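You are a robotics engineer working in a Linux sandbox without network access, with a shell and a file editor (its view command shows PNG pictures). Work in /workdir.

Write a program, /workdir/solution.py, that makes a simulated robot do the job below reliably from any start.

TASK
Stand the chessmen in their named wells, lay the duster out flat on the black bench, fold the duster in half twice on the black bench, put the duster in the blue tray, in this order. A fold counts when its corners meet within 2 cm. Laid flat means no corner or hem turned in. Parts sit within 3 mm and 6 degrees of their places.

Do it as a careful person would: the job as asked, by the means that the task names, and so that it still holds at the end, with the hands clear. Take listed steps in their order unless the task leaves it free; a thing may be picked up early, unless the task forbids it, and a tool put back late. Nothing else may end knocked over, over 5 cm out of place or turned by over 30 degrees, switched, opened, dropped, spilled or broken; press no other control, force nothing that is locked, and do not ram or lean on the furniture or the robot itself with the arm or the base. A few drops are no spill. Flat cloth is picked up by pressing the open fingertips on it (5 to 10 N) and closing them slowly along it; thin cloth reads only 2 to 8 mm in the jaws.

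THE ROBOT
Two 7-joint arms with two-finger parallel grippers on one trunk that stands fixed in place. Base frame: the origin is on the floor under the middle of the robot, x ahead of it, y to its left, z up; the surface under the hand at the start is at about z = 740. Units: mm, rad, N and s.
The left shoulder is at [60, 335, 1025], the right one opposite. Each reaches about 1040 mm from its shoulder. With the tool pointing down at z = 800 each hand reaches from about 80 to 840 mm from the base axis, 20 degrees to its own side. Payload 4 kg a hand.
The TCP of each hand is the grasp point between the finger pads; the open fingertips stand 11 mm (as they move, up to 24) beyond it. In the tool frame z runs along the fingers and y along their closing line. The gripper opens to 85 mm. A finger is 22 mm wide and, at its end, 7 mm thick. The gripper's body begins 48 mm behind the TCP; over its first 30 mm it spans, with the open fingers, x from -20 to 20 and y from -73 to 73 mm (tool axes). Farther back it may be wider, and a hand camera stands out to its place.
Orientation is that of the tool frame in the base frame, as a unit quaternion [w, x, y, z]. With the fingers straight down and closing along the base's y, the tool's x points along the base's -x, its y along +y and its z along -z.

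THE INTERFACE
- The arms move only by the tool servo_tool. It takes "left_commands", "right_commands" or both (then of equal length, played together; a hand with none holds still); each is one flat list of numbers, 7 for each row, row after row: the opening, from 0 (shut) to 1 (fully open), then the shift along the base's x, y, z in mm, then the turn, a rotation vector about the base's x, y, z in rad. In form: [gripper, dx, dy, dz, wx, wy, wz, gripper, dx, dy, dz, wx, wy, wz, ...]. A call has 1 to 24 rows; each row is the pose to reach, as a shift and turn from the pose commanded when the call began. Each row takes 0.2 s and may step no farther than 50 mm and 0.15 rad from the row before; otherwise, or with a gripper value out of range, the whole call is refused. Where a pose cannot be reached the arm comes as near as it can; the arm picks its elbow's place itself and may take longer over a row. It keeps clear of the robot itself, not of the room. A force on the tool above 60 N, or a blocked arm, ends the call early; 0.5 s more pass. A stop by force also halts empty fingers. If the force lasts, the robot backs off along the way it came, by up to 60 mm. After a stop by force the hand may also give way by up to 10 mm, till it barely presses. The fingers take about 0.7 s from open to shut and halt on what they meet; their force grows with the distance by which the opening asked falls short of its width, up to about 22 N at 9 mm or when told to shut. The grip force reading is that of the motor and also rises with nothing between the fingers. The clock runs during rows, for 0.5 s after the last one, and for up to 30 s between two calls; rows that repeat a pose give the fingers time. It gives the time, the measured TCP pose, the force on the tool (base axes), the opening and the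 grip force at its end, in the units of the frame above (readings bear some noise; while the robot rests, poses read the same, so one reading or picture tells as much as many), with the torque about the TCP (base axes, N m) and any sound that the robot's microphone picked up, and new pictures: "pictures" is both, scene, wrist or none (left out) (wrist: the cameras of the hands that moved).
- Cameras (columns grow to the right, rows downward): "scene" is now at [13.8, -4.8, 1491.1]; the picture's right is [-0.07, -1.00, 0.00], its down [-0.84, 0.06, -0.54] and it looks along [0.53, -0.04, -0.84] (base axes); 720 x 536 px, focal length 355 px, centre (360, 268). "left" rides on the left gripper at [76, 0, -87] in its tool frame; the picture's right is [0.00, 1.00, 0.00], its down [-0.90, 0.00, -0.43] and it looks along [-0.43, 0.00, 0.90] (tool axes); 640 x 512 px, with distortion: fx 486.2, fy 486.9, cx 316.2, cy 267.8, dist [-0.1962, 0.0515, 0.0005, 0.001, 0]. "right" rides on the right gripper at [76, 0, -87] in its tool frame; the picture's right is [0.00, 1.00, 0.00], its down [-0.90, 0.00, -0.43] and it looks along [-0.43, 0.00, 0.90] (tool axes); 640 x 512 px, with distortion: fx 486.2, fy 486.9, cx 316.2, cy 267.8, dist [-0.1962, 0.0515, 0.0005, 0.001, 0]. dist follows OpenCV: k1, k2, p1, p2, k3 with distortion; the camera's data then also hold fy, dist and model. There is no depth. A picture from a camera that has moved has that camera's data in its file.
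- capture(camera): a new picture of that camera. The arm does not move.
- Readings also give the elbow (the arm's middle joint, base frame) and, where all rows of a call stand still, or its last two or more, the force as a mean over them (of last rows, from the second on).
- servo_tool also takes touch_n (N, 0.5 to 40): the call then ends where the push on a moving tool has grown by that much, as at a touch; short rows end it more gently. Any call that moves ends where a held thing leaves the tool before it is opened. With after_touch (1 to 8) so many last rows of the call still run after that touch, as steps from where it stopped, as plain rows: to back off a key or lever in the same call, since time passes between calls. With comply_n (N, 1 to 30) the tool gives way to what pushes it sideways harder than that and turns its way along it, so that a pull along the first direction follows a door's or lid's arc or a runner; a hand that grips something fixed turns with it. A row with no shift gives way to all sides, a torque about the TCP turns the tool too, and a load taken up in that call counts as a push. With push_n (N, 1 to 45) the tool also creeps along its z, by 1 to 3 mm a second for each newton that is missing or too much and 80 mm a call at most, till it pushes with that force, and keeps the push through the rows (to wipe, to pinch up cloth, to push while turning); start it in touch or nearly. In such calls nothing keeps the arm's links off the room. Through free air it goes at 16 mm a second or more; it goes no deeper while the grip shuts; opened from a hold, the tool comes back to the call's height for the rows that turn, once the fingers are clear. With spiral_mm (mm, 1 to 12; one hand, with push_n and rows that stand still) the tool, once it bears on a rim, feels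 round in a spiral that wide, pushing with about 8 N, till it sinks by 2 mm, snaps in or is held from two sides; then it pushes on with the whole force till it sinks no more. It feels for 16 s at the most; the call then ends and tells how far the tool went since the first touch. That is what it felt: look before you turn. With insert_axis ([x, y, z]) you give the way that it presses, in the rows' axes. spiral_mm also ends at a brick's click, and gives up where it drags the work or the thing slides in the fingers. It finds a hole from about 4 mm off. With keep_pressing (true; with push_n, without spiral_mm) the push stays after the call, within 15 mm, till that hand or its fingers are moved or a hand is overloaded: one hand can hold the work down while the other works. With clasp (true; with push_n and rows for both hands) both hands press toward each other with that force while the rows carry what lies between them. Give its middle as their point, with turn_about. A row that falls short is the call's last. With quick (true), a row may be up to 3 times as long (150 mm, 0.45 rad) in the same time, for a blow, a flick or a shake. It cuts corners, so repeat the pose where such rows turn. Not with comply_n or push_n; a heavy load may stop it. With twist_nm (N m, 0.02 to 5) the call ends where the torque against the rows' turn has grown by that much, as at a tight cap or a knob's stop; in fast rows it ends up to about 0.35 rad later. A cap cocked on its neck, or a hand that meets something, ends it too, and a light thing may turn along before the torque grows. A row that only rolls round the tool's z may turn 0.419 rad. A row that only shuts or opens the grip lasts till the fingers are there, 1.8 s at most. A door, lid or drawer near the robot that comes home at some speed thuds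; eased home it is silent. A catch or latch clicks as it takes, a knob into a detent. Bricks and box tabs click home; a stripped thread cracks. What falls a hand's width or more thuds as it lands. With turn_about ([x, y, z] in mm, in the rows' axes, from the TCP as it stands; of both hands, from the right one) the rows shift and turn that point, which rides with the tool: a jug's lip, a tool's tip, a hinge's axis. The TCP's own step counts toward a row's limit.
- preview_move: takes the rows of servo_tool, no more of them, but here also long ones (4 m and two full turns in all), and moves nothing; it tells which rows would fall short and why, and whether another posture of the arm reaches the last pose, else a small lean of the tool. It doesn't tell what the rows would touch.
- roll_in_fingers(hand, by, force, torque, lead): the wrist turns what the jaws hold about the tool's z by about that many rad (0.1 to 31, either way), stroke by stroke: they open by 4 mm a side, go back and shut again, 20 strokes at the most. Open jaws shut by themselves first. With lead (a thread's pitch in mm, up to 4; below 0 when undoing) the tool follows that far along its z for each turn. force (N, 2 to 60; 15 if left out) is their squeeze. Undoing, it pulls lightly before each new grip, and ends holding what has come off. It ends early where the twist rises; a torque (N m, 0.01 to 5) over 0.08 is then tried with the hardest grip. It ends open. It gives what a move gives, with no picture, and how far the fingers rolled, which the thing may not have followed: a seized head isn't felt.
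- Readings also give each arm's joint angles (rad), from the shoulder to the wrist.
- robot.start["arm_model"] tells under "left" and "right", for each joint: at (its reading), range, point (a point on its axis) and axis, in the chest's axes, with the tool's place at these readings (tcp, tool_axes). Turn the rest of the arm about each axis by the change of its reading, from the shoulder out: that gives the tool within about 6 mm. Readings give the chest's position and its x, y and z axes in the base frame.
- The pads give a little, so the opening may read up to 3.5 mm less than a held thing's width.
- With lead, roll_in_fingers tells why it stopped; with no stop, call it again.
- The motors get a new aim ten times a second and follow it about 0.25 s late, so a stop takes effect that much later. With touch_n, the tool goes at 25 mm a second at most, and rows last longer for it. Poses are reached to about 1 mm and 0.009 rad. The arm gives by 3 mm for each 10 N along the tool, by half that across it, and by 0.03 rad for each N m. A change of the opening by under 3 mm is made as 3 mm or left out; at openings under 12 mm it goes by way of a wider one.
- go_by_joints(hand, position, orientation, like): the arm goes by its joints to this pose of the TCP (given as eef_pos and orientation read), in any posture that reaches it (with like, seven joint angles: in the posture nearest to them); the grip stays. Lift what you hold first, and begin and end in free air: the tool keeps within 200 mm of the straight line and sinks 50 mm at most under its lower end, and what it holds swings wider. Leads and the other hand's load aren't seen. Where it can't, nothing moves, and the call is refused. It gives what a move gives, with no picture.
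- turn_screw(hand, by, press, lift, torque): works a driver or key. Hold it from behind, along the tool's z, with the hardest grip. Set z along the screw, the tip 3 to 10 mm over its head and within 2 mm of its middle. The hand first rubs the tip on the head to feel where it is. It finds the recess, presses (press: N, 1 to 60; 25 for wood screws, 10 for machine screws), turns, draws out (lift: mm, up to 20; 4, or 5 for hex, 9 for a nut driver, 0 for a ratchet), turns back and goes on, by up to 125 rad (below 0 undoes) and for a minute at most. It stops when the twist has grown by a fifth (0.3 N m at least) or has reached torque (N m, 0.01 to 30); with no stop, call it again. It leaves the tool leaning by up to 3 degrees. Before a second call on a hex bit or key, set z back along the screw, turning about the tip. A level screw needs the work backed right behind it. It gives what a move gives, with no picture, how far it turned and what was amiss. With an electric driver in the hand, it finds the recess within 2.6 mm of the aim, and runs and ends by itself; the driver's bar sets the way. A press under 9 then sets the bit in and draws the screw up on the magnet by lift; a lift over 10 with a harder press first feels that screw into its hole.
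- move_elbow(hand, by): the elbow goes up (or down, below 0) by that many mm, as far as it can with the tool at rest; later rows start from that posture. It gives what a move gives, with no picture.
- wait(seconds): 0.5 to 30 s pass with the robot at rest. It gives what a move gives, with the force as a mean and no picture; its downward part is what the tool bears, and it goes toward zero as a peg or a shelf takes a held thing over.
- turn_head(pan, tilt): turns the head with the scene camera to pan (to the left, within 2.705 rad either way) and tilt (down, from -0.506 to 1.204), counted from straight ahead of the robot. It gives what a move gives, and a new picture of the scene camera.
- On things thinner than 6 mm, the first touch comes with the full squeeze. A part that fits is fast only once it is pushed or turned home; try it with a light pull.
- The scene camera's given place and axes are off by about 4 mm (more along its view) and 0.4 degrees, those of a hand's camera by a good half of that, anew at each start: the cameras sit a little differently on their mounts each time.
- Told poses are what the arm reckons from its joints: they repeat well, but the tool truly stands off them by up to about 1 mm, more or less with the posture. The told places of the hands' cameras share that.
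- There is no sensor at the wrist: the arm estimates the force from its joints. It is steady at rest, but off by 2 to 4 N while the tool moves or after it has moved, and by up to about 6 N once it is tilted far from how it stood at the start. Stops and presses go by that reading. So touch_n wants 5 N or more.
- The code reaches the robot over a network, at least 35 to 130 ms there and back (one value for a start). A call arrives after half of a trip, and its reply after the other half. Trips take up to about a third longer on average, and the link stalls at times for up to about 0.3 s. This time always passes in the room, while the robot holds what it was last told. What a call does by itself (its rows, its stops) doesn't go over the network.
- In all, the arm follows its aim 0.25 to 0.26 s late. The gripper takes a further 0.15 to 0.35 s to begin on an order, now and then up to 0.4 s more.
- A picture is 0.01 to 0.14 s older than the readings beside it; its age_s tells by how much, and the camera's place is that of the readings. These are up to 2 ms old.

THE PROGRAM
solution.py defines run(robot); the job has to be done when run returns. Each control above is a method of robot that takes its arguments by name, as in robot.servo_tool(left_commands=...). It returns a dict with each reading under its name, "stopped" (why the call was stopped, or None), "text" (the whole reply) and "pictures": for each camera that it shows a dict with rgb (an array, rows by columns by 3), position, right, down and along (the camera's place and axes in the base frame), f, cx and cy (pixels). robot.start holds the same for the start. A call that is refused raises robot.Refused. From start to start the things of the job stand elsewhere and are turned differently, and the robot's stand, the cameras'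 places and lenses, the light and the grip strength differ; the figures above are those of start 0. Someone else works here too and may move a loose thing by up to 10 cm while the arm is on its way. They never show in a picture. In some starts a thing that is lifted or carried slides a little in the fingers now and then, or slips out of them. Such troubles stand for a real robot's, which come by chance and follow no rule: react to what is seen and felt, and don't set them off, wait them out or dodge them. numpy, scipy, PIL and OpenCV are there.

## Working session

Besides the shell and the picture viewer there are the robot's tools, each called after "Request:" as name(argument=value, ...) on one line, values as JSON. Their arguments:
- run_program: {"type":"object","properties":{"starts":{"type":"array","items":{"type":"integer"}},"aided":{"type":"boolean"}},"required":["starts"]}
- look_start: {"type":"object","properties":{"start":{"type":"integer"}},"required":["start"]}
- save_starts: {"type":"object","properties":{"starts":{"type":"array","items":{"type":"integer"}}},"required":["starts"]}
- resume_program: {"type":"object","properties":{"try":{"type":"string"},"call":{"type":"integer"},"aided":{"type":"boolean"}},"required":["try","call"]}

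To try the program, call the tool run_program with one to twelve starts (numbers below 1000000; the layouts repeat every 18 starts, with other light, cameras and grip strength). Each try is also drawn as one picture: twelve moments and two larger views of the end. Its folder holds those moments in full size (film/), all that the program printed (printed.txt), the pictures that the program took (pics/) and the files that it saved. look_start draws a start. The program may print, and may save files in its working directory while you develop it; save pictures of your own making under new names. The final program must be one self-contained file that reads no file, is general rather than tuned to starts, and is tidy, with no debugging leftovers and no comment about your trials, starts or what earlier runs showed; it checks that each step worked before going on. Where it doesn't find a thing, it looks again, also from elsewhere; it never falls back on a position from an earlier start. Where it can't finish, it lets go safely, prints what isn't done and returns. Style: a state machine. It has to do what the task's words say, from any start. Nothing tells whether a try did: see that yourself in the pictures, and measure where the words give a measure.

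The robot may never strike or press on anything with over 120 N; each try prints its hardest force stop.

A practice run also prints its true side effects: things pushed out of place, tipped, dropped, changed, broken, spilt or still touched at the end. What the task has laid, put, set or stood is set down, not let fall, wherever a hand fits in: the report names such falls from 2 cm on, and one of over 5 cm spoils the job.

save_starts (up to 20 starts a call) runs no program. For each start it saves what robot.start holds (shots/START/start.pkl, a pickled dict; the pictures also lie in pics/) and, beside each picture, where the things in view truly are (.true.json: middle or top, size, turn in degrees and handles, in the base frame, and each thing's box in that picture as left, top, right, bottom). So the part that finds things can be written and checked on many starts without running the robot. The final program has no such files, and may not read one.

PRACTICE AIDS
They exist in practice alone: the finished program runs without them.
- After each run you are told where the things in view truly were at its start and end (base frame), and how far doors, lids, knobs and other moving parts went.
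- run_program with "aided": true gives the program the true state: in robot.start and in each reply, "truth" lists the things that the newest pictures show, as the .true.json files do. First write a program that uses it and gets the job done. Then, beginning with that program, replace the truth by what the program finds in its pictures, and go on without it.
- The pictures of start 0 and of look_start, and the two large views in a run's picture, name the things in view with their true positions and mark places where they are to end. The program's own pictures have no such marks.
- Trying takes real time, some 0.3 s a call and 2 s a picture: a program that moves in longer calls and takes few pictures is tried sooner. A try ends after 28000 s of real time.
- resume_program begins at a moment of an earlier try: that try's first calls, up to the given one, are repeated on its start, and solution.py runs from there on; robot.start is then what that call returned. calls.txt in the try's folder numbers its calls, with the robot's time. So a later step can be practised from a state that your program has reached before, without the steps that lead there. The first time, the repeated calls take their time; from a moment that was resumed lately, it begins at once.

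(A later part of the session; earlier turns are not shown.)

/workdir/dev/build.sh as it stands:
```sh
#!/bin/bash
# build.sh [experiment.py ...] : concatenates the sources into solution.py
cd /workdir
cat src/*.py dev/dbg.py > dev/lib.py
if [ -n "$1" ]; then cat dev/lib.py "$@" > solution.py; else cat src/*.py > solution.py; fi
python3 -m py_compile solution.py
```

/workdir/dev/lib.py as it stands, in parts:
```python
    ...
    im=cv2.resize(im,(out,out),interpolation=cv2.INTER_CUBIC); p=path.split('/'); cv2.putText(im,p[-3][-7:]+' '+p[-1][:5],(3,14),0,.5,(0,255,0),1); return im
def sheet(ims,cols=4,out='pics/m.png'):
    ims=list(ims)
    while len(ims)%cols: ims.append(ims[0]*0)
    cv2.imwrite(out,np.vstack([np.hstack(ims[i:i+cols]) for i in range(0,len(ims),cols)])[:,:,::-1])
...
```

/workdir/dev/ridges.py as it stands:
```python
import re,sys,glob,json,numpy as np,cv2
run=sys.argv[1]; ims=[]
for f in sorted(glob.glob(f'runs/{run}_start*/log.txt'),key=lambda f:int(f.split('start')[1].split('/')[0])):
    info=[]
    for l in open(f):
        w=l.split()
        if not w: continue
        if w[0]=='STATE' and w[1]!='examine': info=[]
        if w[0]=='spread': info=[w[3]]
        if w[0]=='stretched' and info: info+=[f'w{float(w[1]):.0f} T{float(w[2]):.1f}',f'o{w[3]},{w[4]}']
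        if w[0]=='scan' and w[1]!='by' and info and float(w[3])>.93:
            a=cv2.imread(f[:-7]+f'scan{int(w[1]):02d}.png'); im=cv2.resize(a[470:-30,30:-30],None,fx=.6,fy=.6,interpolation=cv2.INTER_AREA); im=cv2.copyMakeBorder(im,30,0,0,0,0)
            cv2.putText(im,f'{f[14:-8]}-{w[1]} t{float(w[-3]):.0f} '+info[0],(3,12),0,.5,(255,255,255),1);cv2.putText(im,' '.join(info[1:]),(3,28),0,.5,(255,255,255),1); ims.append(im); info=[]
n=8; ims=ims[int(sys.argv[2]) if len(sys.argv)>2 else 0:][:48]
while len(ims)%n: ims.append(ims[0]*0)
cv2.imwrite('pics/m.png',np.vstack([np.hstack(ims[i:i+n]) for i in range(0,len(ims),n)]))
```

```bash
cd /workdir; cut -c1-250 runs/053_start9/log.txt | grep -v " tip "; cat > dev/snaps.py <<'E'
import sys,glob,cv2,numpy as np
# snaps.py RUN [pattern]: one row per start with the snapshots and the scans after folds
rows=[]
for d in sorted(glob.glob(f'runs/{sys.argv[1]}*'),key=lambda f:int(f.split('start')[1])):
    F=[f for f in sorted(glob.glob(d+'/snap*.png')) if len(sys.argv)<3 or any(k in f for k in sys.argv[2].split(','))]
    for f in F:
        im=cv2.imread(f); cv2.putText(im,d.split('start')[1],(3,194),0,.6,(0,255,0),2); rows.append(im)
n=6; rows=rows[:48]
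while len(rows)%n: rows.append(rows[0]*0)
cv2.imwrite('pics/m.png',np.vstack([np.hstack(rows[i:i+n]) for i in range(0,len(rows),n)]))
E
python3 dev/snaps.py 053
```

```text
STATE examine t 602.9 rt 1.04
scan by right 0.57
scan 0 area 0.52 floor -1.05 true 0.51 [[327.0, -78.0, 742.0], [331.0, -77.0, 741.0], [625.0, -79.0, 741.0], [625.0, -78.0, 743.0]] t 608.4 rt 9.87
  untidy 1 [0.4, 0.27, 0.28, 0.22, 0.19] [144.3, 296.1, 147.5, 297.4]
STATE second_fold t 608.4 rt 9.95
 hang 2.94 0.4 2 [528.5, -5.0] 0 0.3 -1
  moved? 0.0 103272
  pinched left [475.4, 58.0] 54 3.7
  snap arch call 21 l [476.0, 51.0, 796.6] 3.7 r [477.1, -60.0, 763.5] 60.3 [[-127, 8, -21], [-124, 9, -22], [131, 5, -22], [130, 5, -20]]
  snap caught call 24 l [476.1, 51.0, 796.7] 3.7 r [477.2, -58.3, 758.1] 4.1 [[-112, -4, -16], [-110, -2, -17], [111, -9, -17], [110, -8, -15]]
  stretched 123.82 -0.99 3.7 4.1
  snap hang call 30 l [242.5, 55.8, 908.1] 3.7 r [243.0, -65.4, 908.1] 4.1 [[-25, -21, -116], [-15, -17, -121], [5, -26, -121], [19, -21, -115]]
  snap laid call 33 l [528.9, 56.1, 750.8] 3.7 r [527.8, -66.3, 751.8] 4.1 [[-113, -25, -8], [-112, -21, -9], [-111, -28, -10], [-104, -26, -11]]
STATE examine t 668.1 rt 215.98
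scan by right 0.54
scan 1 area 0.26 floor 1.08 true 0.27 [[415.0, -91.0, 744.0], [415.0, -87.0, 743.0], [417.0, -94.0, 742.0], [424.0, -92.0, 741.0]] t 676.4 rt 224.97
  untidy 2 [0.19, 0.14, 0.13, 0.16, 0.31] [148.7, 146.3, 144.9, 147.6]
straighten left [-1.5, 0.5, -1.4, 1.5, 0.5, 1.5, 1.7] [-0.6, 0.2, 0.0, 1.6, 0.0, 1.4, 2.2]
tray view [489.2, -330.6, 0.0] 1.0 134
  tray margin 283.6
STATE put_in_tray t 696.5 rt 243.95
 hang 5.41 0.0 2 [540.2, -330.6] 0 0.1 -5
  elbow right [315.2, -144.2, 1303.9] [324.1, -168.0, 1310.1] [335.4, -192.5, 1309.8]
  elbow left [310.1, 145.9, 1309.0] [308.9, 147.1, 1310.0] [329.3, 188.5, 1313.6]
  moved? 0.0 50828
  pinched left [543.9, 48.6] 34 3.0
  pinched right [553.5, -65.9] 34 4.1
  snap hang call 64 l [325.3, -273.6, 909.7] 3.0 r [325.1, -387.6, 910.3] 4.1 [[-14, -13, -126], [-8, -9, -130], [6, -16, -131], [14, -11, -129]]
  snap laid call 66 l [540.3, -273.6, 758.0] 3.0 r [541.5, -387.3, 754.2] 4.1 [[-129, -12, -6], [-129, -6, -7], [-127, -12, -8], [-125, -8, -9]]
STATE examine t 730.9 rt 318.31
scan by right 0.74
scan 2 area 0.25 floor 0.0 true 0.26 [[413.0, -399.0, 748.0], [413.0, -393.0, 747.0], [415.0, -399.0, 746.0], [416.0, -395.0, 745.0]] t 739.5 rt 326.26
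  untidy 2 [0.24, 0.26, 0.3, 0.3, 0.48] [145.2, 143.9, 143.6, 147.8]
straighten right [1.6, -0.5, 1.5, 1.7, 0.5, 1.5, 1.4] [-0.4, 0.1, 0.0, 1.7, 0.0, 1.3, 2.0]
tray view [489.4, -330.8, 0.0] 1.0 134
  tray margin -31.19
```

View /workdir/pics/m.png

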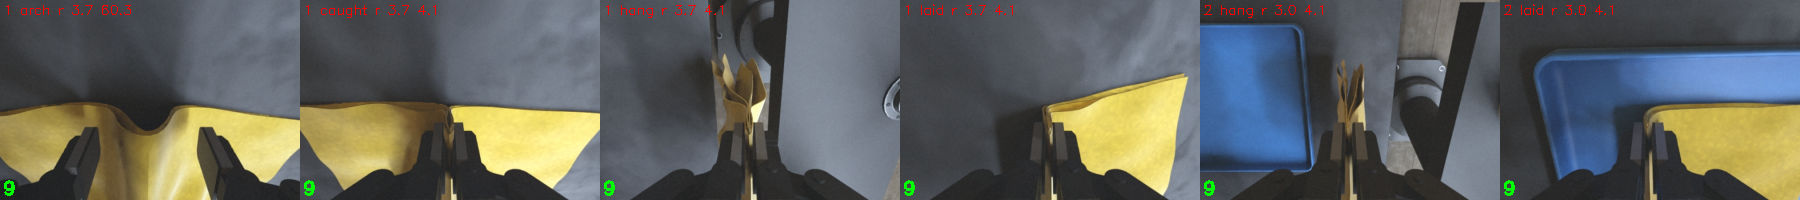

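```bash
cd /workdir && dev/build.sh dev/e_batch.py && cp -r src dev/src_v7; tail -3 solution.py
```

```text
    job.work(job.prepare,10); job.work(job.clear_stand,150); n=len(job.seated)
    done=job.work(job.find_duster,34); t=true_duster(job.body); C=np.array(t['own_corners']) if t else np.zeros((4,3))
    job.park(); log('seated',n,'duster',done,'gap',np.linalg.norm(C[:,None]-C,axis=2).max(),'hem',HEM[0],'t',job.body.readings['t'],'rt',_time.time()-_T0)
```

Request:
run_program(starts=[0,1,3,4,5,6,7,8,10,12,15,16], aided=true)

```text
start 0: the program ran to its end; ended at 1409 s after 717 calls; force stops 0; side effects: none; picture: runs/054_start0/film.png
truly, at the start (base frame, mm): cream show stand middle [578.0, 133.0, 752.0], turned -101.0 degrees; red bishop middle [254.0, 95.0, 771.0], turned 151.0 degrees; red queen middle [478.0, 412.0, 779.0], turned -168.0 degrees; red king middle [399.0, 151.0, 786.0], turned -99.0 degrees; red bishop middle [278.0, 225.0, 771.0], turned 125.0 degrees; red rook middle [261.0, 289.0, 766.0], turned 33.0 degrees; red knight middle [399.0, 244.0, 769.0], turned 15.0 degrees; red knight middle [331.0, 353.0, 769.0], turned 3.0 degrees; red rook middle [292.0, 162.0, 766.0], turned -24.0 degrees; duster middle [494.0, -67.0, 764.0], its own corners [[536.0, -87.0, 740.0], [518.0, -163.0, 741.0], [410.0, -84.0, 743.0], [529.0, 5.0, 741.0]], 20% lying open; black bench top [610.0, -70.0, 740.0], turned -90.0 degrees; tray top [440.0, -430.0, 744.0], turned -90.0 degrees
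truly, at the end (base frame, mm): cream show stand middle [578.0, 133.0, 752.0], turned -101.0 degrees; red bishop middle [629.0, 200.0, 787.0], turned 154.0 degrees; red queen middle [619.0, 150.0, 795.0], turned -165.0 degrees; red king middle [609.0, 101.0, 802.0], turned -101.0 degrees; red bishop middle [599.0, 53.0, 787.0], turned 129.0 degrees; red rook middle [544.0, 64.0, 782.0], turned -9.0 degrees; red knight middle [554.0, 111.0, 785.0], turned -101.0 degrees; red knight middle [563.0, 160.0, 785.0], turned -102.0 degrees; red rook middle [573.0, 211.0, 782.0], turned -11.0 degrees; duster middle [488.0, -141.0, 742.0], its own corners [[366.0, 27.0, 742.0], [326.0, -259.0, 752.0], [612.0, -307.0, 741.0], [632.0, -36.0, 741.0]], 99% lying open; black bench top [610.0, -70.0, 740.0], turned -90.0 degrees; tray top [440.0, -430.0, 744.0], turned -90.0 degrees; blue tray middle [440.0, -430.0, 751.0], turned -90.0 degrees
seated 8 duster False gap 414.82 hem 37 t 1408.6 rt 2358.63

start 1: the program ran to its end; ended at 1335 s after 703 calls; force stops 0; side effects: none; picture: runs/054_start1/film.png
truly, at the start (base frame, mm): cream show stand middle [482.0, 428.0, 752.0], turned 83.0 degrees; red bishop middle [292.0, 301.0, 771.0], turned -70.0 degrees; red queen middle [327.0, 248.0, 779.0], turned 150.0 degrees; red king middle [288.0, 354.0, 786.0], turned 15.0 degrees; red bishop middle [328.0, 465.0, 771.0], turned -138.0 degrees; red rook middle [274.0, 466.0, 766.0], turned -160.0 degrees; red knight middle [235.0, 94.0, 769.0], turned -56.0 degrees; red knight middle [518.0, 254.0, 769.0], turned 76.0 degrees; red rook middle [632.0, 320.0, 766.0], turned 74.0 degrees; duster middle [472.0, 161.0, 765.0], its own corners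 [[542.0, 131.0, 753.0], [495.0, 74.0, 741.0], [407.0, 148.0, 741.0], [489.0, 262.0, 747.0]], 23% lying open; black bench top [610.0, 80.0, 740.0], turned -90.0 degrees; tray top [440.0, -280.0, 744.0], turned -90.0 degrees; blue tray middle [440.0, -280.0, 751.0], turned -90.0 degrees; leaflet middle [797.0, 399.0, 873.0], turned -81.0 degrees
truly, at the end (base frame, mm): cream show stand middle [482.0, 428.0, 752.0], turned 83.0 degrees; red bishop middle [456.0, 507.0, 787.0], turned -77.0 degrees; red queen middle [443.0, 408.0, 795.0], turned 142.0 degrees; red king middle [450.0, 458.0, 802.0], turned 85.0 degrees; red bishop middle [437.0, 358.0, 787.0], turned -115.0 degrees; red rook middle [492.0, 350.0, 782.0], turned 173.0 degrees; red knight middle [499.0, 401.0, 785.0], turned 82.0 degrees; red knight middle [506.0, 451.0, 785.0], turned 82.0 degrees; red rook middle [512.0, 500.0, 782.0], turned 84.0 degrees; duster middle [483.0, 63.0, 741.0], its own corners [[335.0, -83.0, 742.0], [627.0, -89.0, 741.0], [634.0, 207.0, 741.0], [347.0, 202.0, 764.0]], 100% lying open; black bench top [610.0, 80.0, 740.0], turned -90.0 degrees; tray top [440.0, -280.0, 744.0], turned -90.0 degrees; blue tray middle [440.0, -280.0, 751.0], turned -90.0 degrees
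seated 8 duster False gap 416.54 hem 37 t 1334.6 rt 2200.04

start 3: the program ran to its end; ended at 1440 s after 821 calls; force stops 0; side effects: none; picture: runs/054_start3/film.png
truly, at the start (base frame, mm): cream show stand middle [526.0, 182.0, 752.0], turned 116.0 degrees; red bishop middle [283.0, 411.0, 771.0], turned -146.0 degrees; red queen middle [254.0, 169.0, 779.0], turned 90.0 degrees; red king middle [259.0, 304.0, 786.0], turned -106.0 degrees; red bishop middle [434.0, 387.0, 771.0], turned 100.0 degrees; red rook middle [515.0, 352.0, 766.0], turned -65.0 degrees; red knight middle [367.0, 273.0, 769.0], turned 167.0 degrees; red knight middle [385.0, 162.0, 769.0], turned 168.0 degrees; red rook middle [312.0, 143.0, 766.0], turned -15.0 degrees; duster middle [504.0, 5.0, 761.0], its own corners [[557.0, -25.0, 746.0], [511.0, -87.0, 741.0], [451.0, -9.0, 741.0], [544.0, 90.0, 766.0]], 20% lying open; black bench top [610.0, -20.0, 740.0], turned -90.0 degrees; tray top [440.0, -380.0, 744.0], turned -90.0 degrees; leaflet middle [800.0, 242.0, 873.0], turned -97.0 degrees; blue tray middle [440.0, -380.0, 751.0], turned -90.0 degrees
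truly, at the end (base frame, mm): cream show stand middle [526.0, 182.0, 752.0], turned 116.0 degrees; red bishop middle [461.0, 233.0, 787.0], turned -150.0 degrees; red queen middle [506.0, 144.0, 795.0], turned 86.0 degrees; red king middle [483.0, 189.0, 802.0], turned -63.0 degrees; red bishop middle [527.0, 99.0, 787.0], turned 96.0 degrees; red rook middle [578.0, 124.0, 782.0], turned -62.0 degrees; red knight middle [555.0, 169.0, 785.0], turned 116.0 degrees; red knight middle [533.0, 215.0, 785.0], turned 116.0 degrees; red rook middle [511.0, 258.0, 782.0], turned 26.0 degrees; duster middle [490.0, -92.0, 741.0], its own corners [[637.0, 57.0, 745.0], [633.0, -235.0, 741.0], [344.0, -240.0, 741.0], [345.0, 46.0, 741.0]], 99% lying open; black bench top [610.0, -20.0, 740.0], turned -90.0 degrees; tray top [440.0, -380.0, 744.0], turned -90.0 degrees; blue tray middle [440.0, -380.0, 751.0], turned -90.0 degrees
seated 8 duster False gap 417.22 hem 28.5 t 1440.3 rt 2663.44

start 4: the program ran to its end; ended at 1234 s after 654 calls; force stops 0; side effects: none; picture: runs/054_start4/film.png
truly, at the start (base frame, mm): cream show stand middle [535.0, 202.0, 752.0], turned -177.0 degrees; red bishop middle [250.0, 284.0, 771.0], turned 117.0 degrees; red queen middle [307.0, 286.0, 779.0], turned 48.0 degrees; red king middle [329.0, 574.0, 786.0], turned 127.0 degrees; red bishop middle [506.0, 364.0, 771.0], turned -146.0 degrees; red rook middle [487.0, 435.0, 766.0], turned -99.0 degrees; red knight middle [276.0, 189.0, 769.0], turned 129.0 degrees; red knight middle [354.0, 371.0, 769.0], turned 151.0 degrees; red rook middle [406.0, 438.0, 766.0], turned -169.0 degrees; duster middle [468.0, 36.0, 764.0], its own corners [[527.0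, 19.0, 741.0], [520.0, -66.0, 741.0], [404.0, 53.0, 775.0], [442.0, 134.0, 773.0]], 20% lying open; black bench top [610.0, 30.0, 740.0], turned -90.0 degrees; tray top [440.0, -330.0, 744.0], turned -90.0 degrees; blue tray middle [440.0, -330.0, 751.0], turned -90.0 degrees
truly, at the end (base frame, mm): cream show stand middle [535.0, 202.0, 752.0], turned -177.0 degrees; red bishop middle [462.0, 161.0, 787.0], turned 120.0 degrees; red queen middle [561.0, 167.0, 795.0], turned 51.0 degrees; red king middle [512.0, 164.0, 802.0], turned -177.0 degrees; red bishop middle [612.0, 168.0, 787.0], turned -143.0 degrees; red rook middle [459.0, 218.0, 782.0], turned -85.0 degrees; red knight middle [508.0, 221.0, 785.0], turned -177.0 degrees; red knight middle [558.0, 222.0, 785.0], turned -177.0 degrees; red rook middle [609.0, 225.0, 782.0], turned -176.0 degrees; duster middle [434.0, -323.0, 747.0], its own corners [[372.0, -250.0, 745.0], [371.0, -253.0, 750.0], [368.0, -248.0, 752.0], [389.0, -242.0, 750.0]], 26% lying open; black bench top [610.0, 30.0, 740.0], turned -90.0 degrees; tray top [440.0, -330.0, 744.0], turned -90.0 degrees; blue tray middle [440.0, -330.0, 751.0], turned -90.0 degrees
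seated 8 duster True gap 21.93 hem 37 t 1233.5 rt 2065.3

start 5: the program ran to its end; ended at 1338 s after 685 calls; force stops 0; side effects: none; picture: runs/054_start5/film.png
truly, at the start (base frame, mm): cream show stand middle [583.0, 339.0, 752.0], turned 147.0 degrees; red bishop middle [361.0, 284.0, 771.0], turned 24.0 degrees; red queen middle [422.0, 173.0, 779.0], turned -86.0 degrees; red king middle [338.0, 146.0, 786.0], turned 42.0 degrees; red bishop middle [381.0, 434.0, 771.0], turned 147.0 degrees; red rook middle [358.0, 227.0, 766.0], turned 179.0 degrees; red knight middle [590.0, 150.0, 769.0], turned 57.0 degrees; red knight middle [511.0, 178.0, 769.0], turned 179.0 degrees; red rook middle [309.0, 203.0, 766.0], turned -95.0 degrees; duster middle [538.0, 21.0, 757.0], its own corners [[605.0, -20.0, 750.0], [531.0, -88.0, 741.0], [475.0, 25.0, 741.0], [574.0, 108.0, 741.0]], 22% lying open; black bench top [660.0, -20.0, 740.0], turned -90.0 degrees; tray top [490.0, -380.0, 744.0], turned -90.0 degrees; blue tray middle [490.0, -380.0, 751.0], turned -90.0 degrees
truly, at the end (base frame, mm): cream show stand middle [583.0, 339.0, 752.0], turned 147.0 degrees; red bishop middle [501.0, 350.0, 787.0], turned 20.0 degrees; red queen middle [585.0, 296.0, 795.0], turned -89.0 degrees; red king middle [543.0, 323.0, 802.0], turned -34.0 degrees; red bishop middle [626.0, 268.0, 787.0], turned 143.0 degrees; red rook middle [656.0, 315.0, 782.0], turned 145.0 degrees; red knight middle [573.0, 370.0, 785.0], turned 147.0 degrees; red knight middle [614.0, 343.0, 785.0], turned 147.0 degrees; red rook middle [531.0, 396.0, 782.0], turned -124.0 degrees; duster middle [436.0, -16.0, 743.0], its own corners [[582.0,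 -158.0, 742.0], [565.0, 128.0, 741.0], [305.0, 131.0, 741.0], [344.0, -134.0, 740.0]], 85% lying open; black bench top [660.0, -20.0, 740.0], turned -90.0 degrees; tray top [490.0, -380.0, 744.0], turned -90.0 degrees; blue tray middle [490.0, -380.0, 751.0], turned -90.0 degrees
seated 8 duster False gap 400.31 hem 28.5 t 1337.8 rt 2184.7

start 6: the program ran to its end; ended at 1295 s after 743 calls; force stops 0; side effects: none; picture: runs/054_start6/film.png
truly, at the start (base frame, mm): cream show stand middle [560.0, 172.0, 752.0], turned 115.0 degrees; red bishop middle [257.0, 188.0, 771.0], turned 44.0 degrees; red queen middle [363.0, 167.0, 779.0], turned 93.0 degrees; red king middle [336.0, 313.0, 786.0], turned 35.0 degrees; red bishop middle [569.0, 348.0, 771.0], turned 135.0 degrees; red rook middle [309.0, 187.0, 766.0], turned -81.0 degrees; red knight middle [268.0, 401.0, 769.0], turned -132.0 degrees; red knight middle [338.0, 413.0, 769.0], turned 145.0 degrees; red rook middle [329.0, 238.0, 766.0], turned 69.0 degrees; duster middle [456.0, -26.0, 761.0], its own corners [[508.0, -32.0, 745.0], [493.0, -114.0, 747.0], [409.0, -62.0, 741.0], [438.0, 87.0, 741.0]], 22% lying open; black bench top [610.0, -70.0, 740.0], turned -90.0 degrees; tray top [440.0, -430.0, 744.0], turned -90.0 degrees; leaflet middle [862.0, 139.0, 873.0], turned -95.0 degrees
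truly, at the end (base frame, mm): cream show stand middle [560.0, 172.0, 752.0], turned 115.0 degrees; red bishop middle [496.0, 226.0, 787.0], turned 98.0 degrees; red queen middle [538.0, 135.0, 795.0], turned 88.0 degrees; red king middle [517.0, 179.0, 802.0], turned 117.0 degrees; red bishop middle [559.0, 88.0, 787.0], turned 130.0 degrees; red rook middle [610.0, 112.0, 782.0], turned -66.0 degrees; red knight middle [568.0, 204.0, 785.0], turned 115.0 degrees; red knight middle [589.0, 159.0, 785.0], turned 115.0 degrees; red rook middle [547.0, 248.0, 782.0], turned 24.0 degrees; duster middle [472.0, -137.0, 742.0], its own corners [[359.0, 13.0, 741.0], [572.0, -16.0, 741.0], [613.0, -281.0, 741.0], [343.0, -260.0, 741.0]], 88% lying open; black bench top [610.0, -70.0, 740.0], turned -90.0 degrees; tray top [440.0, -430.0, 744.0], turned -90.0 degrees; blue tray middle [440.0, -430.0, 751.0], turned -90.0 degrees
seated 8 duster False gap 388.53 hem 28.5 t 1295.2 rt 2354.03

start 7: the program ran to its end; ended at 1201 s after 629 calls; force stops 0; side effects: none; picture: runs/054_start7/film.png
truly, at the start (base frame, mm): cream show stand middle [552.0, 364.0, 752.0], turned -156.0 degrees; red bishop middle [311.0, 402.0, 771.0], turned 77.0 degrees; red queen middle [526.0, 179.0, 779.0], turned 151.0 degrees; red king middle [375.0, 319.0, 786.0], turned 57.0 degrees; red bishop middle [324.0, 131.0, 771.0], turned 97.0 degrees; red rook middle [376.0, 421.0, 766.0], turned 127.0 degrees; red knight middle [421.0, 92.0, 769.0], turned 98.0 degrees; red knight middle [590.0, 197.0, 769.0], turned 94.0 degrees; red rook middle [385.0, 155.0, 766.0], turned 93.0 degrees; duster middle [537.0, -66.0, 763.0], its own corners [[577.0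, -82.0, 747.0], [545.0, -154.0, 741.0], [491.0, -85.0, 741.0], [558.0, 34.0, 741.0]], 19% lying open; black bench top [660.0, -70.0, 740.0], turned -90.0 degrees; tray top [490.0, -430.0, 744.0], turned -90.0 degrees; leaflet middle [839.0, 207.0, 873.0], turned -76.0 degrees
truly, at the end (base frame, mm): cream show stand middle [552.0, 364.0, 752.0], turned -156.0 degrees; red bishop middle [635.0, 362.0, 787.0], turned 68.0 degrees; red queen middle [590.0, 341.0, 795.0], turned 146.0 degrees; red king middle [545.0, 321.0, 802.0], turned 24.0 degrees; red bishop middle [499.0, 301.0, 787.0], turned 141.0 degrees; red rook middle [612.0, 414.0, 782.0], turned 114.0 degrees; red knight middle [565.0, 393.0, 785.0], turned -155.0 degrees; red knight middle [520.0, 371.0, 785.0], turned -156.0 degrees; red rook middle [476.0, 352.0, 782.0], turned 116.0 degrees; duster middle [482.0, -434.0, 747.0], its own corners [[414.0, -504.0, 746.0], [416.0, -499.0, 747.0], [422.0, -505.0, 745.0], [416.0, -504.0, 745.0]], 27% lying open; black bench top [660.0, -70.0, 740.0], turned -90.0 degrees; tray top [490.0, -430.0, 744.0], turned -90.0 degrees; blue tray middle [490.0, -430.0, 751.0], turned -90.0 degrees
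seated 8 duster True gap 8.72 hem 28.5 t 1201.2 rt 1941.26

start 8: the program ran to its end; ended at 1398 s after 738 calls; force stops 0; side effects: none; picture: runs/054_start8/film.png
truly, at the start (base frame, mm): cream show stand middle [599.0, 198.0, 752.0], turned -81.0 degrees; red bishop middle [391.0, 152.0, 771.0], turned -45.0 degrees; red queen middle [434.0, 259.0, 779.0], turned 155.0 degrees; red king middle [576.0, 386.0, 786.0], turned -28.0 degrees; red bishop middle [486.0, 199.0, 771.0], turned 180.0 degrees; red rook middle [346.0, 59.0, 766.0], turned -90.0 degrees; red knight middle [425.0, 537.0, 769.0], turned -39.0 degrees; red knight middle [359.0, 333.0, 769.0], turned 166.0 degrees; red rook middle [402.0, 410.0, 766.0], turned 26.0 degrees; duster middle [653.0, 36.0, 763.0], its own corners [[681.0, 6.0, 744.0], [651.0, -48.0, 741.0], [597.0, 9.0, 741.0], [680.0, 145.0, 760.0]], 18% lying open; black bench top [710.0, -20.0, 740.0], turned -90.0 degrees; tray top [540.0, -380.0, 744.0], turned -90.0 degrees; blue tray middle [540.0, -380.0, 751.0], turned -90.0 degrees
truly, at the end (base frame, mm): cream show stand middle [599.0, 198.0, 752.0], turned -81.0 degrees; red bishop middle [647.0, 129.0, 787.0], turned -51.0 degrees; red queen middle [631.0, 229.0, 795.0], turned 149.0 degrees; red king middle [639.0, 179.0, 802.0], turned -84.0 degrees; red bishop middle [622.0, 278.0, 787.0], turned 173.0 degrees; red rook middle [568.0, 269.0, 782.0], turned -81.0 degrees; red knight middle [575.0, 218.0, 785.0], turned -81.0 degrees; red knight middle [583.0, 169.0, 785.0], turned -80.0 degrees; red rook middle [591.0, 120.0, 782.0], turned 9.0 degrees; duster middle [591.0, -102.0, 744.0], its own corners [[719.0, 51.0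, 741.0], [717.0, -215.0, 759.0], [459.0, -241.0, 746.0], [441.0, 23.0, 751.0]], 87% lying open; black bench top [710.0, -20.0, 740.0], turned -90.0 degrees; tray top [540.0, -380.0, 744.0], turned -90.0 degrees; blue tray middle [540.0, -380.0, 751.0], turned -90.0 degrees
seated 8 duster False gap 391.01 hem 37 t 1397.7 rt 2230.49

start 10: the program ran to its end; ended at 1651 s after 872 calls; force stops 0; side effects: none; picture: runs/054_start10/film.png
truly, at the start (base frame, mm): cream show stand middle [645.0, 318.0, 752.0], turned 180.0 degrees; red bishop middle [412.0, 392.0, 771.0], turned 2.0 degrees; red queen middle [506.0, 383.0, 779.0], turned 70.0 degrees; red king middle [460.0, 197.0, 786.0], turned 65.0 degrees; red bishop middle [368.0, 519.0, 771.0], turned 100.0 degrees; red rook middle [705.0, 491.0, 766.0], turned 147.0 degrees; red knight middle [600.0, 443.0, 769.0], turned -2.0 degrees; red knight middle [356.0, 406.0, 769.0], turned 142.0 degrees; red rook middle [438.0, 316.0, 766.0], turned -98.0 degrees; duster middle [616.0, 141.0, 761.0], its own corners [[672.0, 88.0, 743.0], [597.0, 54.0, 741.0], [575.0, 158.0, 761.0], [673.0, 214.0, 741.0]], 20% lying open; black bench top [710.0, 30.0, 740.0], turned -90.0 degrees; tray top [540.0, -330.0, 744.0], turned -90.0 degrees; blue tray middle [540.0, -330.0, 751.0], turned -90.0 degrees
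truly, at the end (base frame, mm): cream show stand middle [645.0, 318.0, 752.0], turned 180.0 degrees; red bishop middle [569.0, 283.0, 787.0], turned 67.0 degrees; red queen middle [670.0, 282.0, 795.0], turned 70.0 degrees; red king middle [620.0, 283.0, 802.0], turned 7.0 degrees; red bishop middle [720.0, 282.0, 787.0], turned 130.0 degrees; red rook middle [569.0, 339.0, 782.0], turned 179.0 degrees; red knight middle [619.0, 339.0, 785.0], turned 180.0 degrees; red knight middle [669.0, 339.0, 785.0], turned 179.0 degrees; red rook middle [720.0, 338.0, 782.0], turned -86.0 degrees; duster middle [482.0, 11.0, 742.0], its own corners [[328.0, -133.0, 741.0], [351.0, 152.0, 759.0], [630.0, 152.0, 746.0], [615.0, -128.0, 760.0]], 97% lying open; black bench top [710.0, 30.0, 740.0], turned -90.0 degrees; tray top [540.0, -330.0, 744.0], turned -90.0 degrees; blue tray middle [540.0, -330.0, 751.0], turned -90.0 degrees
seated 8 duster False gap 415.28 hem 37 t 1651.1 rt 2595.23

start 12: the program ran to its end; ended at 1275 s after 695 calls; force stops 0; side effects: none; picture: runs/054_start12/film.png
truly, at the start (base frame, mm): cream show stand middle [579.0, 94.0, 752.0], turned -93.0 degrees; red bishop middle [474.0, 187.0, 771.0], turned 140.0 degrees; red queen middle [228.0, 49.0, 779.0], turned -117.0 degrees; red king middle [453.0, 397.0, 786.0], turned 126.0 degrees; red bishop middle [343.0, 261.0, 771.0], turned 80.0 degrees; red rook middle [374.0, 327.0, 766.0], turned -65.0 degrees; red knight middle [344.0, 208.0, 769.0], turned -31.0 degrees; red knight middle [529.0, 311.0, 769.0], turned 59.0 degrees; red rook middle [307.0, 127.0, 766.0], turned -114.0 degrees; duster middle [454.0, -61.0, 758.0], its own corners [[496.0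, -96.0, 745.0], [467.0, -171.0, 741.0], [392.0, -89.0, 741.0], [484.0, 34.0, 756.0]], 25% lying open; black bench top [610.0, -70.0, 740.0], turned -90.0 degrees; tray top [440.0, -430.0, 744.0], turned -90.0 degrees; leaflet middle [810.0, 145.0, 873.0], turned -106.0 degrees; blue tray middle [440.0, -430.0, 751.0], turned -90.0 degrees
truly, at the end (base frame, mm): cream show stand middle [579.0, 94.0, 752.0], turned -93.0 degrees; red bishop middle [619.0, 167.0, 787.0], turned 136.0 degrees; red queen middle [616.0, 116.0, 795.0], turned -120.0 degrees; red king middle [613.0, 68.0, 802.0], turned 88.0 degrees; red bishop middle [611.0, 17.0, 787.0], turned 76.0 degrees; red rook middle [555.0, 20.0, 782.0], turned -92.0 degrees; red knight middle [561.0, 119.0, 785.0], turned -93.0 degrees; red knight middle [557.0, 69.0, 785.0], turned -94.0 degrees; red rook middle [564.0, 170.0, 782.0], turned -93.0 degrees; duster middle [509.0, -169.0, 743.0], its own corners [[395.0, 0.0, 741.0], [683.0, -62.0, 741.0], [617.0, -315.0, 741.0], [347.0, -289.0, 747.0]], 91% lying open; black bench top [610.0, -70.0, 740.0], turned -90.0 degrees; tray top [440.0, -430.0, 744.0], turned -90.0 degrees; blue tray middle [440.0, -430.0, 751.0], turned -90.0 degrees
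seated 8 duster False gap 405.54 hem 37 t 1275.3 rt 2152.13

start 15: the program ran to its end; ended at 1453 s after 747 calls; force stops 0; side effects: none; picture: runs/054_start15/film.png
truly, at the start (base frame, mm): cream show stand middle [574.0, 271.0, 752.0], turned -87.0 degrees; red bishop middle [369.0, 524.0, 771.0], turned -88.0 degrees; red queen middle [305.0, 349.0, 779.0], turned 147.0 degrees; red king middle [453.0, 462.0, 786.0], turned 39.0 degrees; red bishop middle [309.0, 194.0, 771.0], turned -119.0 degrees; red rook middle [440.0, 306.0, 766.0], turned -166.0 degrees; red knight middle [438.0, 382.0, 769.0], turned -5.0 degrees; red knight middle [446.0, 206.0, 769.0], turned -101.0 degrees; red rook middle [348.0, 268.0, 766.0], turned 54.0 degrees; duster middle [510.0, 66.0, 760.0], its own corners [[582.0, 54.0, 746.0], [533.0, -3.0, 741.0], [444.0, 96.0, 762.0], [503.0, 189.0, 751.0]], 22% lying open; black bench top [660.0, 30.0, 740.0], turned -90.0 degrees; tray top [490.0, -330.0, 744.0], turned -90.0 degrees; blue tray middle [490.0, -330.0, 751.0], turned -90.0 degrees
truly, at the end (base frame, mm): cream show stand middle [574.0, 271.0, 752.0], turned -87.0 degrees; red bishop middle [606.0, 348.0, 787.0], turned -86.0 degrees; red queen middle [608.0, 298.0, 795.0], turned 150.0 degrees; red king middle [610.0, 247.0, 802.0], turned 92.0 degrees; red bishop middle [613.0, 198.0, 787.0], turned -117.0 degrees; red rook middle [550.0, 345.0, 782.0], turned -176.0 degrees; red knight middle [554.0, 244.0, 785.0], turned -87.0 degrees; red knight middle [552.0, 294.0, 785.0], turned -87.0 degrees; red rook middle [557.0, 195.0, 782.0], turned 94.0 degrees; duster middle [482.0, -328.0, 747.0], its own corners [[422.0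, -248.0, 747.0], [427.0, -259.0, 745.0], [422.0, -254.0, 745.0], [419.0, -251.0, 746.0]], 26% lying open; black bench top [660.0, 30.0, 740.0], turned -90.0 degrees; tray top [490.0, -330.0, 744.0], turned -90.0 degrees; blue tray middle [490.0, -330.0, 751.0], turned -90.0 degrees
seated 8 duster True gap 12.25 hem 28.5 t 1452.6 rt 2517.36

start 16: the program ran to its end; ended at 861 s after 467 calls; force stops 0; side effects: none; picture: runs/054_start16/film.png
truly, at the start (base frame, mm): cream show stand middle [608.0, 242.0, 752.0], turned 124.0 degrees; red bishop middle [357.0, 328.0, 771.0], turned -140.0 degrees; red queen middle [377.0, 242.0, 779.0], turned -114.0 degrees; red king middle [299.0, -64.0, 786.0], turned -150.0 degrees; red bishop middle [367.0, 188.0, 771.0], turned -12.0 degrees; red rook middle [368.0, 80.0, 766.0], turned 11.0 degrees; red knight middle [309.0, 247.0, 769.0], turned 61.0 degrees; red knight middle [308.0, 95.0, 769.0], turned 0.0 degrees; red rook middle [432.0, 104.0, 766.0], turned -16.0 degrees; duster middle [566.0, -40.0, 763.0], its own corners [[620.0, -45.0, 756.0], [543.0, -130.0, 741.0], [520.0, 4.0, 792.0], [596.0, 53.0, 741.0]], 19% lying open; black bench top [660.0, -120.0, 740.0], turned -90.0 degrees; tray top [490.0, -480.0, 744.0], turned -90.0 degrees; blue tray middle [490.0, -480.0, 751.0], turned -90.0 degrees
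truly, at the end (base frame, mm): cream show stand middle [608.0, 242.0, 752.0], turned 124.0 degrees; red bishop middle [620.0, 160.0, 787.0], turned -136.0 degrees; red queen middle [592.0, 201.0, 795.0], turned -111.0 degrees; red king middle [564.0, 242.0, 802.0], turned 126.0 degrees; red bishop middle [535.0, 285.0, 787.0], turned -8.0 degrees; red rook middle [666.0, 191.0, 782.0], turned 35.0 degrees; red knight middle [638.0, 233.0, 785.0], turned 124.0 degrees; red knight middle [609.0, 275.0, 785.0], turned 124.0 degrees; red rook middle [583.0, 315.0, 782.0], turned -55.0 degrees; duster middle [485.0, -484.0, 747.0], its own corners [[417.0, -555.0, 752.0], [418.0, -553.0, 751.0], [419.0, -555.0, 745.0], [420.0, -552.0, 745.0]], 26% lying open; black bench top [660.0, -120.0, 740.0], turned -90.0 degrees; tray top [490.0, -480.0, 744.0], turned -90.0 degrees; blue tray middle [490.0, -480.0, 751.0], turned -90.0 degrees
seated 8 duster True gap 8.19 hem 28.5 t 860.7 rt 1302.88
```

```bash
cd /workdir; python3 dev/brief.py 054 3000; python3 dev/ridges.py 054
```

```text
start0 19 21 find@325 21 c+ 26 25 cc+ 79 HC- 101u1.0 CC- 103u0.6 F1 WAIT 103u0.5 F1(4)u0.4 F2 !second_fold:arch could not be gripped 421! find@804 19 c+ 37 36 cc+ 47 cc- 69 CH+ 82 CH- 96 CC+ 96 CC+ 99 CH- 102 CC+
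start1 21 find@280 22 cc- 38 HC+ 84 84 HC- 101 CC- 103u1.5 CC- 103u1.7 CC- 102u1.0 CC- 103u1.5 CC- 102u1.1 CC- 102u1.3 CC- 102u1.2 CC- 102u1.0 CC- 103u1.2 CC- 102u1.4 CC- 103u1.1 CC- 102u1.3 CC- 103u0.9
start3 18 21 find@310 21 c+ 24 24 c+ 35 35 cc- 81 CC+ 86 CC- 100u1.6 CC+ !spread:duster could not be pinched 442! find@740 18 c+ 24 24 cc- 36 cc- 54 53 HC+ 48 48 hh+ 48 48 cc- 61 HC+ 76 75 cc- 93u1.9 CC+ 86 CH-
start4 18 24 !take:rook is not where it was 189! find@325 24 c+ 43 cc+ 54 53 CC- 88 CC- 84 CH+ 102 102u0.7 F1 WAIT 102 102u0.7 F1(8)u1.4 CC+ 41 41 CC+ 81 HC- 104u0.5 F1(7)u0.5 F2(9)u0.3 TRAY(22)u0.9
start5 20 find@273 19 cc- 36 34 HC+ !spread:; the commanded pose is now the measured one 276! find@425 !find_duster:left : out of reach 283! find@431 30 cc- 61 59 CC+ 98u1.3 CC- 102u0.7 F1 WAIT 102u0.8 F1 !first_fold:left : out of reach 425! find@793 51 CC+ 100 CC- 101u1.1 CC- 90 CC+ 84 CC- 100u0.9 F1(7)u1.1 CC- 61 HC+
start6 20 find@273 20 cc- 21 20 cc- 22 22 cc- 24 23 cc+ 47 47 cc- 92 CH+ 98 CC- 100u1.5 CC+ 98u1.5 CC- 99u1.4 HC- 94u1.7 CC- 93 CC- 92 CC- 88 CC+ 90 CC- 98u1.5 CC+ 90
start7 18 !carry:bishop has slipped 115! find@334 18 c+ 28 cc- 32 30 cc- 58 CH+ 92 CC- 102u0.8 F1 WAIT 102u0.8 F1(10)u1.2 CC- 100u1.2 CC- 87 CC+ 100u0.9 F1(4)u0.4 F2(19)u0.4 TRAY(9)u0.5
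start8 17 28 find@331 28 cc- !spread:there is no room to lay the duster down 286! find@424 30 cc- 54 53 cc- 91 HC+ 101u1.2 CC- 103u1.4 CH+ 99 99u1.3 CH- 102u0.5 F1 WAIT 103u0.5 F1(15)u0.7 F2(19)u0.6 TRAY !put_in_tray:duster could not be pinched 596! find@1122 26u0.5 TRAY(228) mv 29 c+ 42 cc- 90
start10 19 27 !seat:bishop has slipped 121! !carry:knight has slipped 212! !take:knight is not where it was 239! 27 !take:left : out of reach 289! 27 find@608 27 cc- 57 55 cc+ 79 CH+ 84 CH- 103u0.6 F1 WAIT 103u0.7 F1(10)u0.6 F2(11)u0.3 TRAY(65) mv 23 c+ 35 cc+ 50 cc- 53 50 cc+ 68 CH+ 72 HH- 100 HC+ 100u1.1
start12 24 find@280 24 cc- 32 32 cc+ 58 58 cc- 82 CC+ 87 CC+ 88 CC- 91 CC+ 94 CC- 85 CC+ 94 CC+ 95 HC- 88 CC+ 94u1.7 CC- 92 CC- 90 CC- 92 CC- 92
start15 21 21 !carry:rook has slipped 218! find@341 21 c+ 20 c+ 31 cc- 44 42 cc- 57 55 HH+ 96u1.4 CC+ 97 HH- 88 CC+ 81 CH- 98 CC+ 96 CH- 96 HC- 99u1.0 F1 WAIT 99u1.0 F1(5)u0.6 F2(11)u0.3 TRAY(12)u0.5
start16 18 find@270 17 cc+ 35 35 cc- 52 51 HC+ 85 CC+ 99u0.9 F1 WAIT 99u1.0 F1(10)u0.5 F2(6)u0.3 TRAY(8)u0.4
```

View /workdir/pics/m.png

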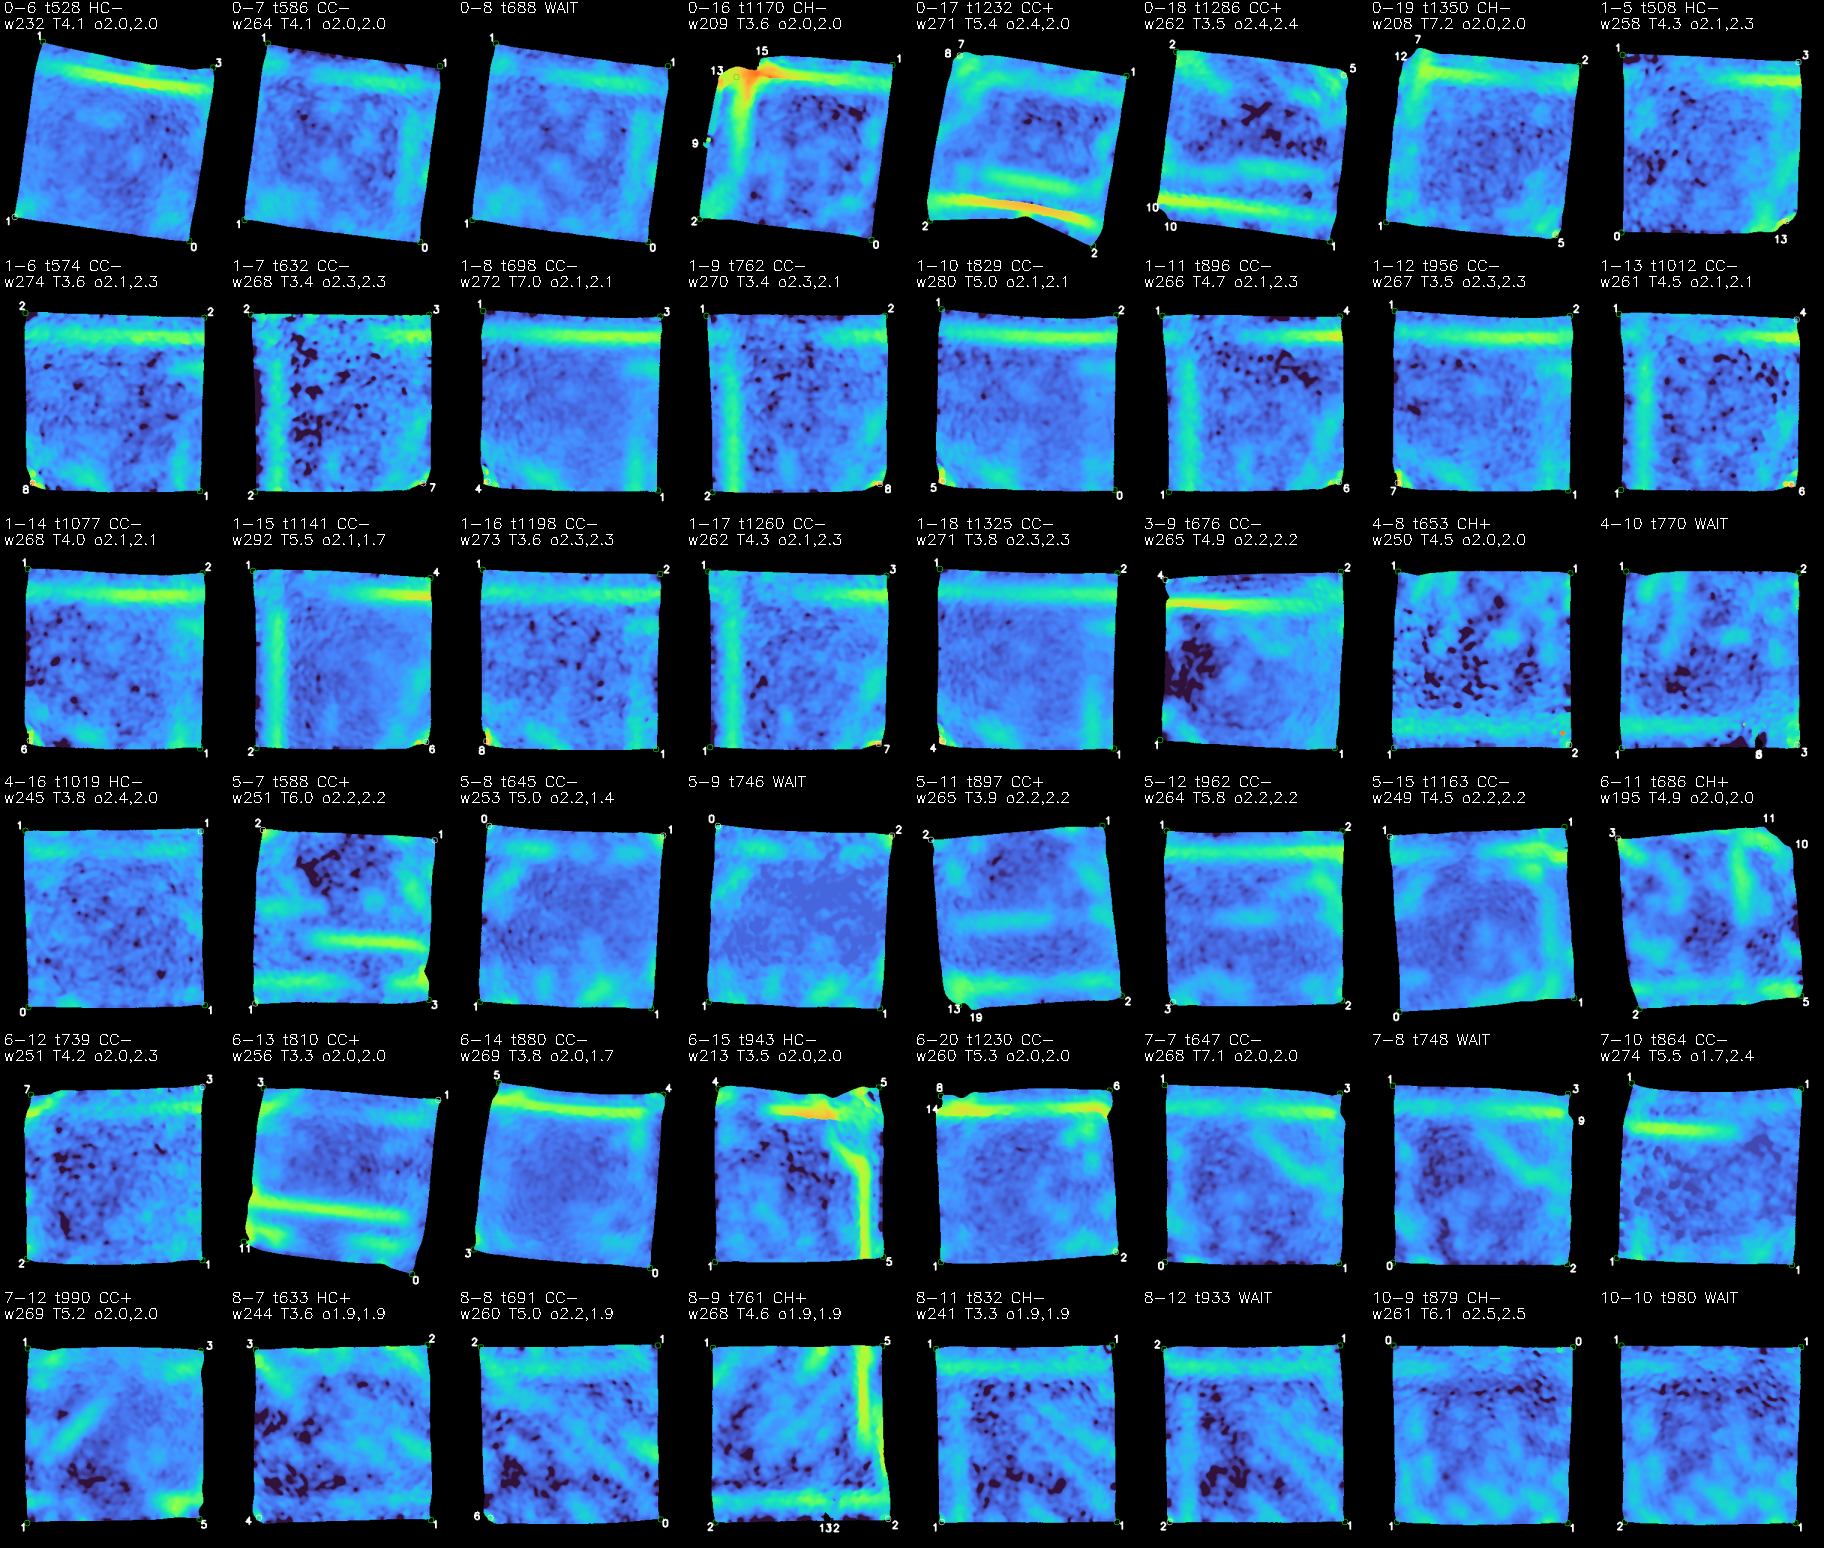

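```bash
cd /workdir && cat > dev/seq2.py <<'E'
import re,sys,glob,json,numpy as np,cv2
# seq2.py RUN_startS[:first-last] ...: the scans in order, with the step that led to each
ims=[]
for arg in sys.argv[1:]:
    name,*r=arg.split(':'); lo,hi=map(int,r[0].split('-')) if r else (0,99); d=f'runs/{name}/'; info=[]
    for l in open(d+'log.txt'):
        w=l.split()
        if not w: continue
        if w[0]=='STATE' and w[1] not in('examine','spread'): info=[w[1][:6]]
        if w[0]=='spread': info=[w[3]]
        if w[0]=='stretched' and info: info+=[f'w{float(w[1]):.0f} T{float(w[2]):.1f} o{w[3]},{w[4]}']
        if w[0]=='fit': info+=[f'f{w[2]},{float(w[3]):.0f}']
        if w[0]=='scan' and w[1]!='by':
            if lo<=int(w[1])<=hi:
                a=cv2.imread(d+f'scan{int(w[1]):02d}.png'); im=cv2.resize(np.vstack([a[20:420,20:-20],a[460:-20,20:-20]]),(228,456),interpolation=cv2.INTER_AREA); im=cv2.copyMakeBorder(im,30,0,0,0,0)
                cv2.putText(im,f'{name[9:]}-{w[1]} a{float(w[3])*100:.0f} '+' '.join(info[:1]+info[2:]),(3,12),0,.45,(255,255,255),1);cv2.putText(im,' '.join(info[1:2]),(3,27),0,.45,(255,255,255),1); ims.append(im)
            info=[]
n=min(8,len(ims))
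while len(ims)%n: ims.append(ims[0]*0)
cv2.imwrite('pics/m.png',np.vstack([np.hstack(ims[i:i+n]) for i in range(0,len(ims),n)]))
E
python3 dev/seq2.py 054_start12:7-18 054_start6:10-21
```

```text
Traceback (most recent call last):
  File "/workdir/dev/seq2.py", line 12, in <module>
    if w[0]=='fit': info+=[f'f{w[2]},{float(w[3]):.0f}']
                                      ~~~~~^^^^^^
ValueError: could not convert string to float: '309.4,'
```

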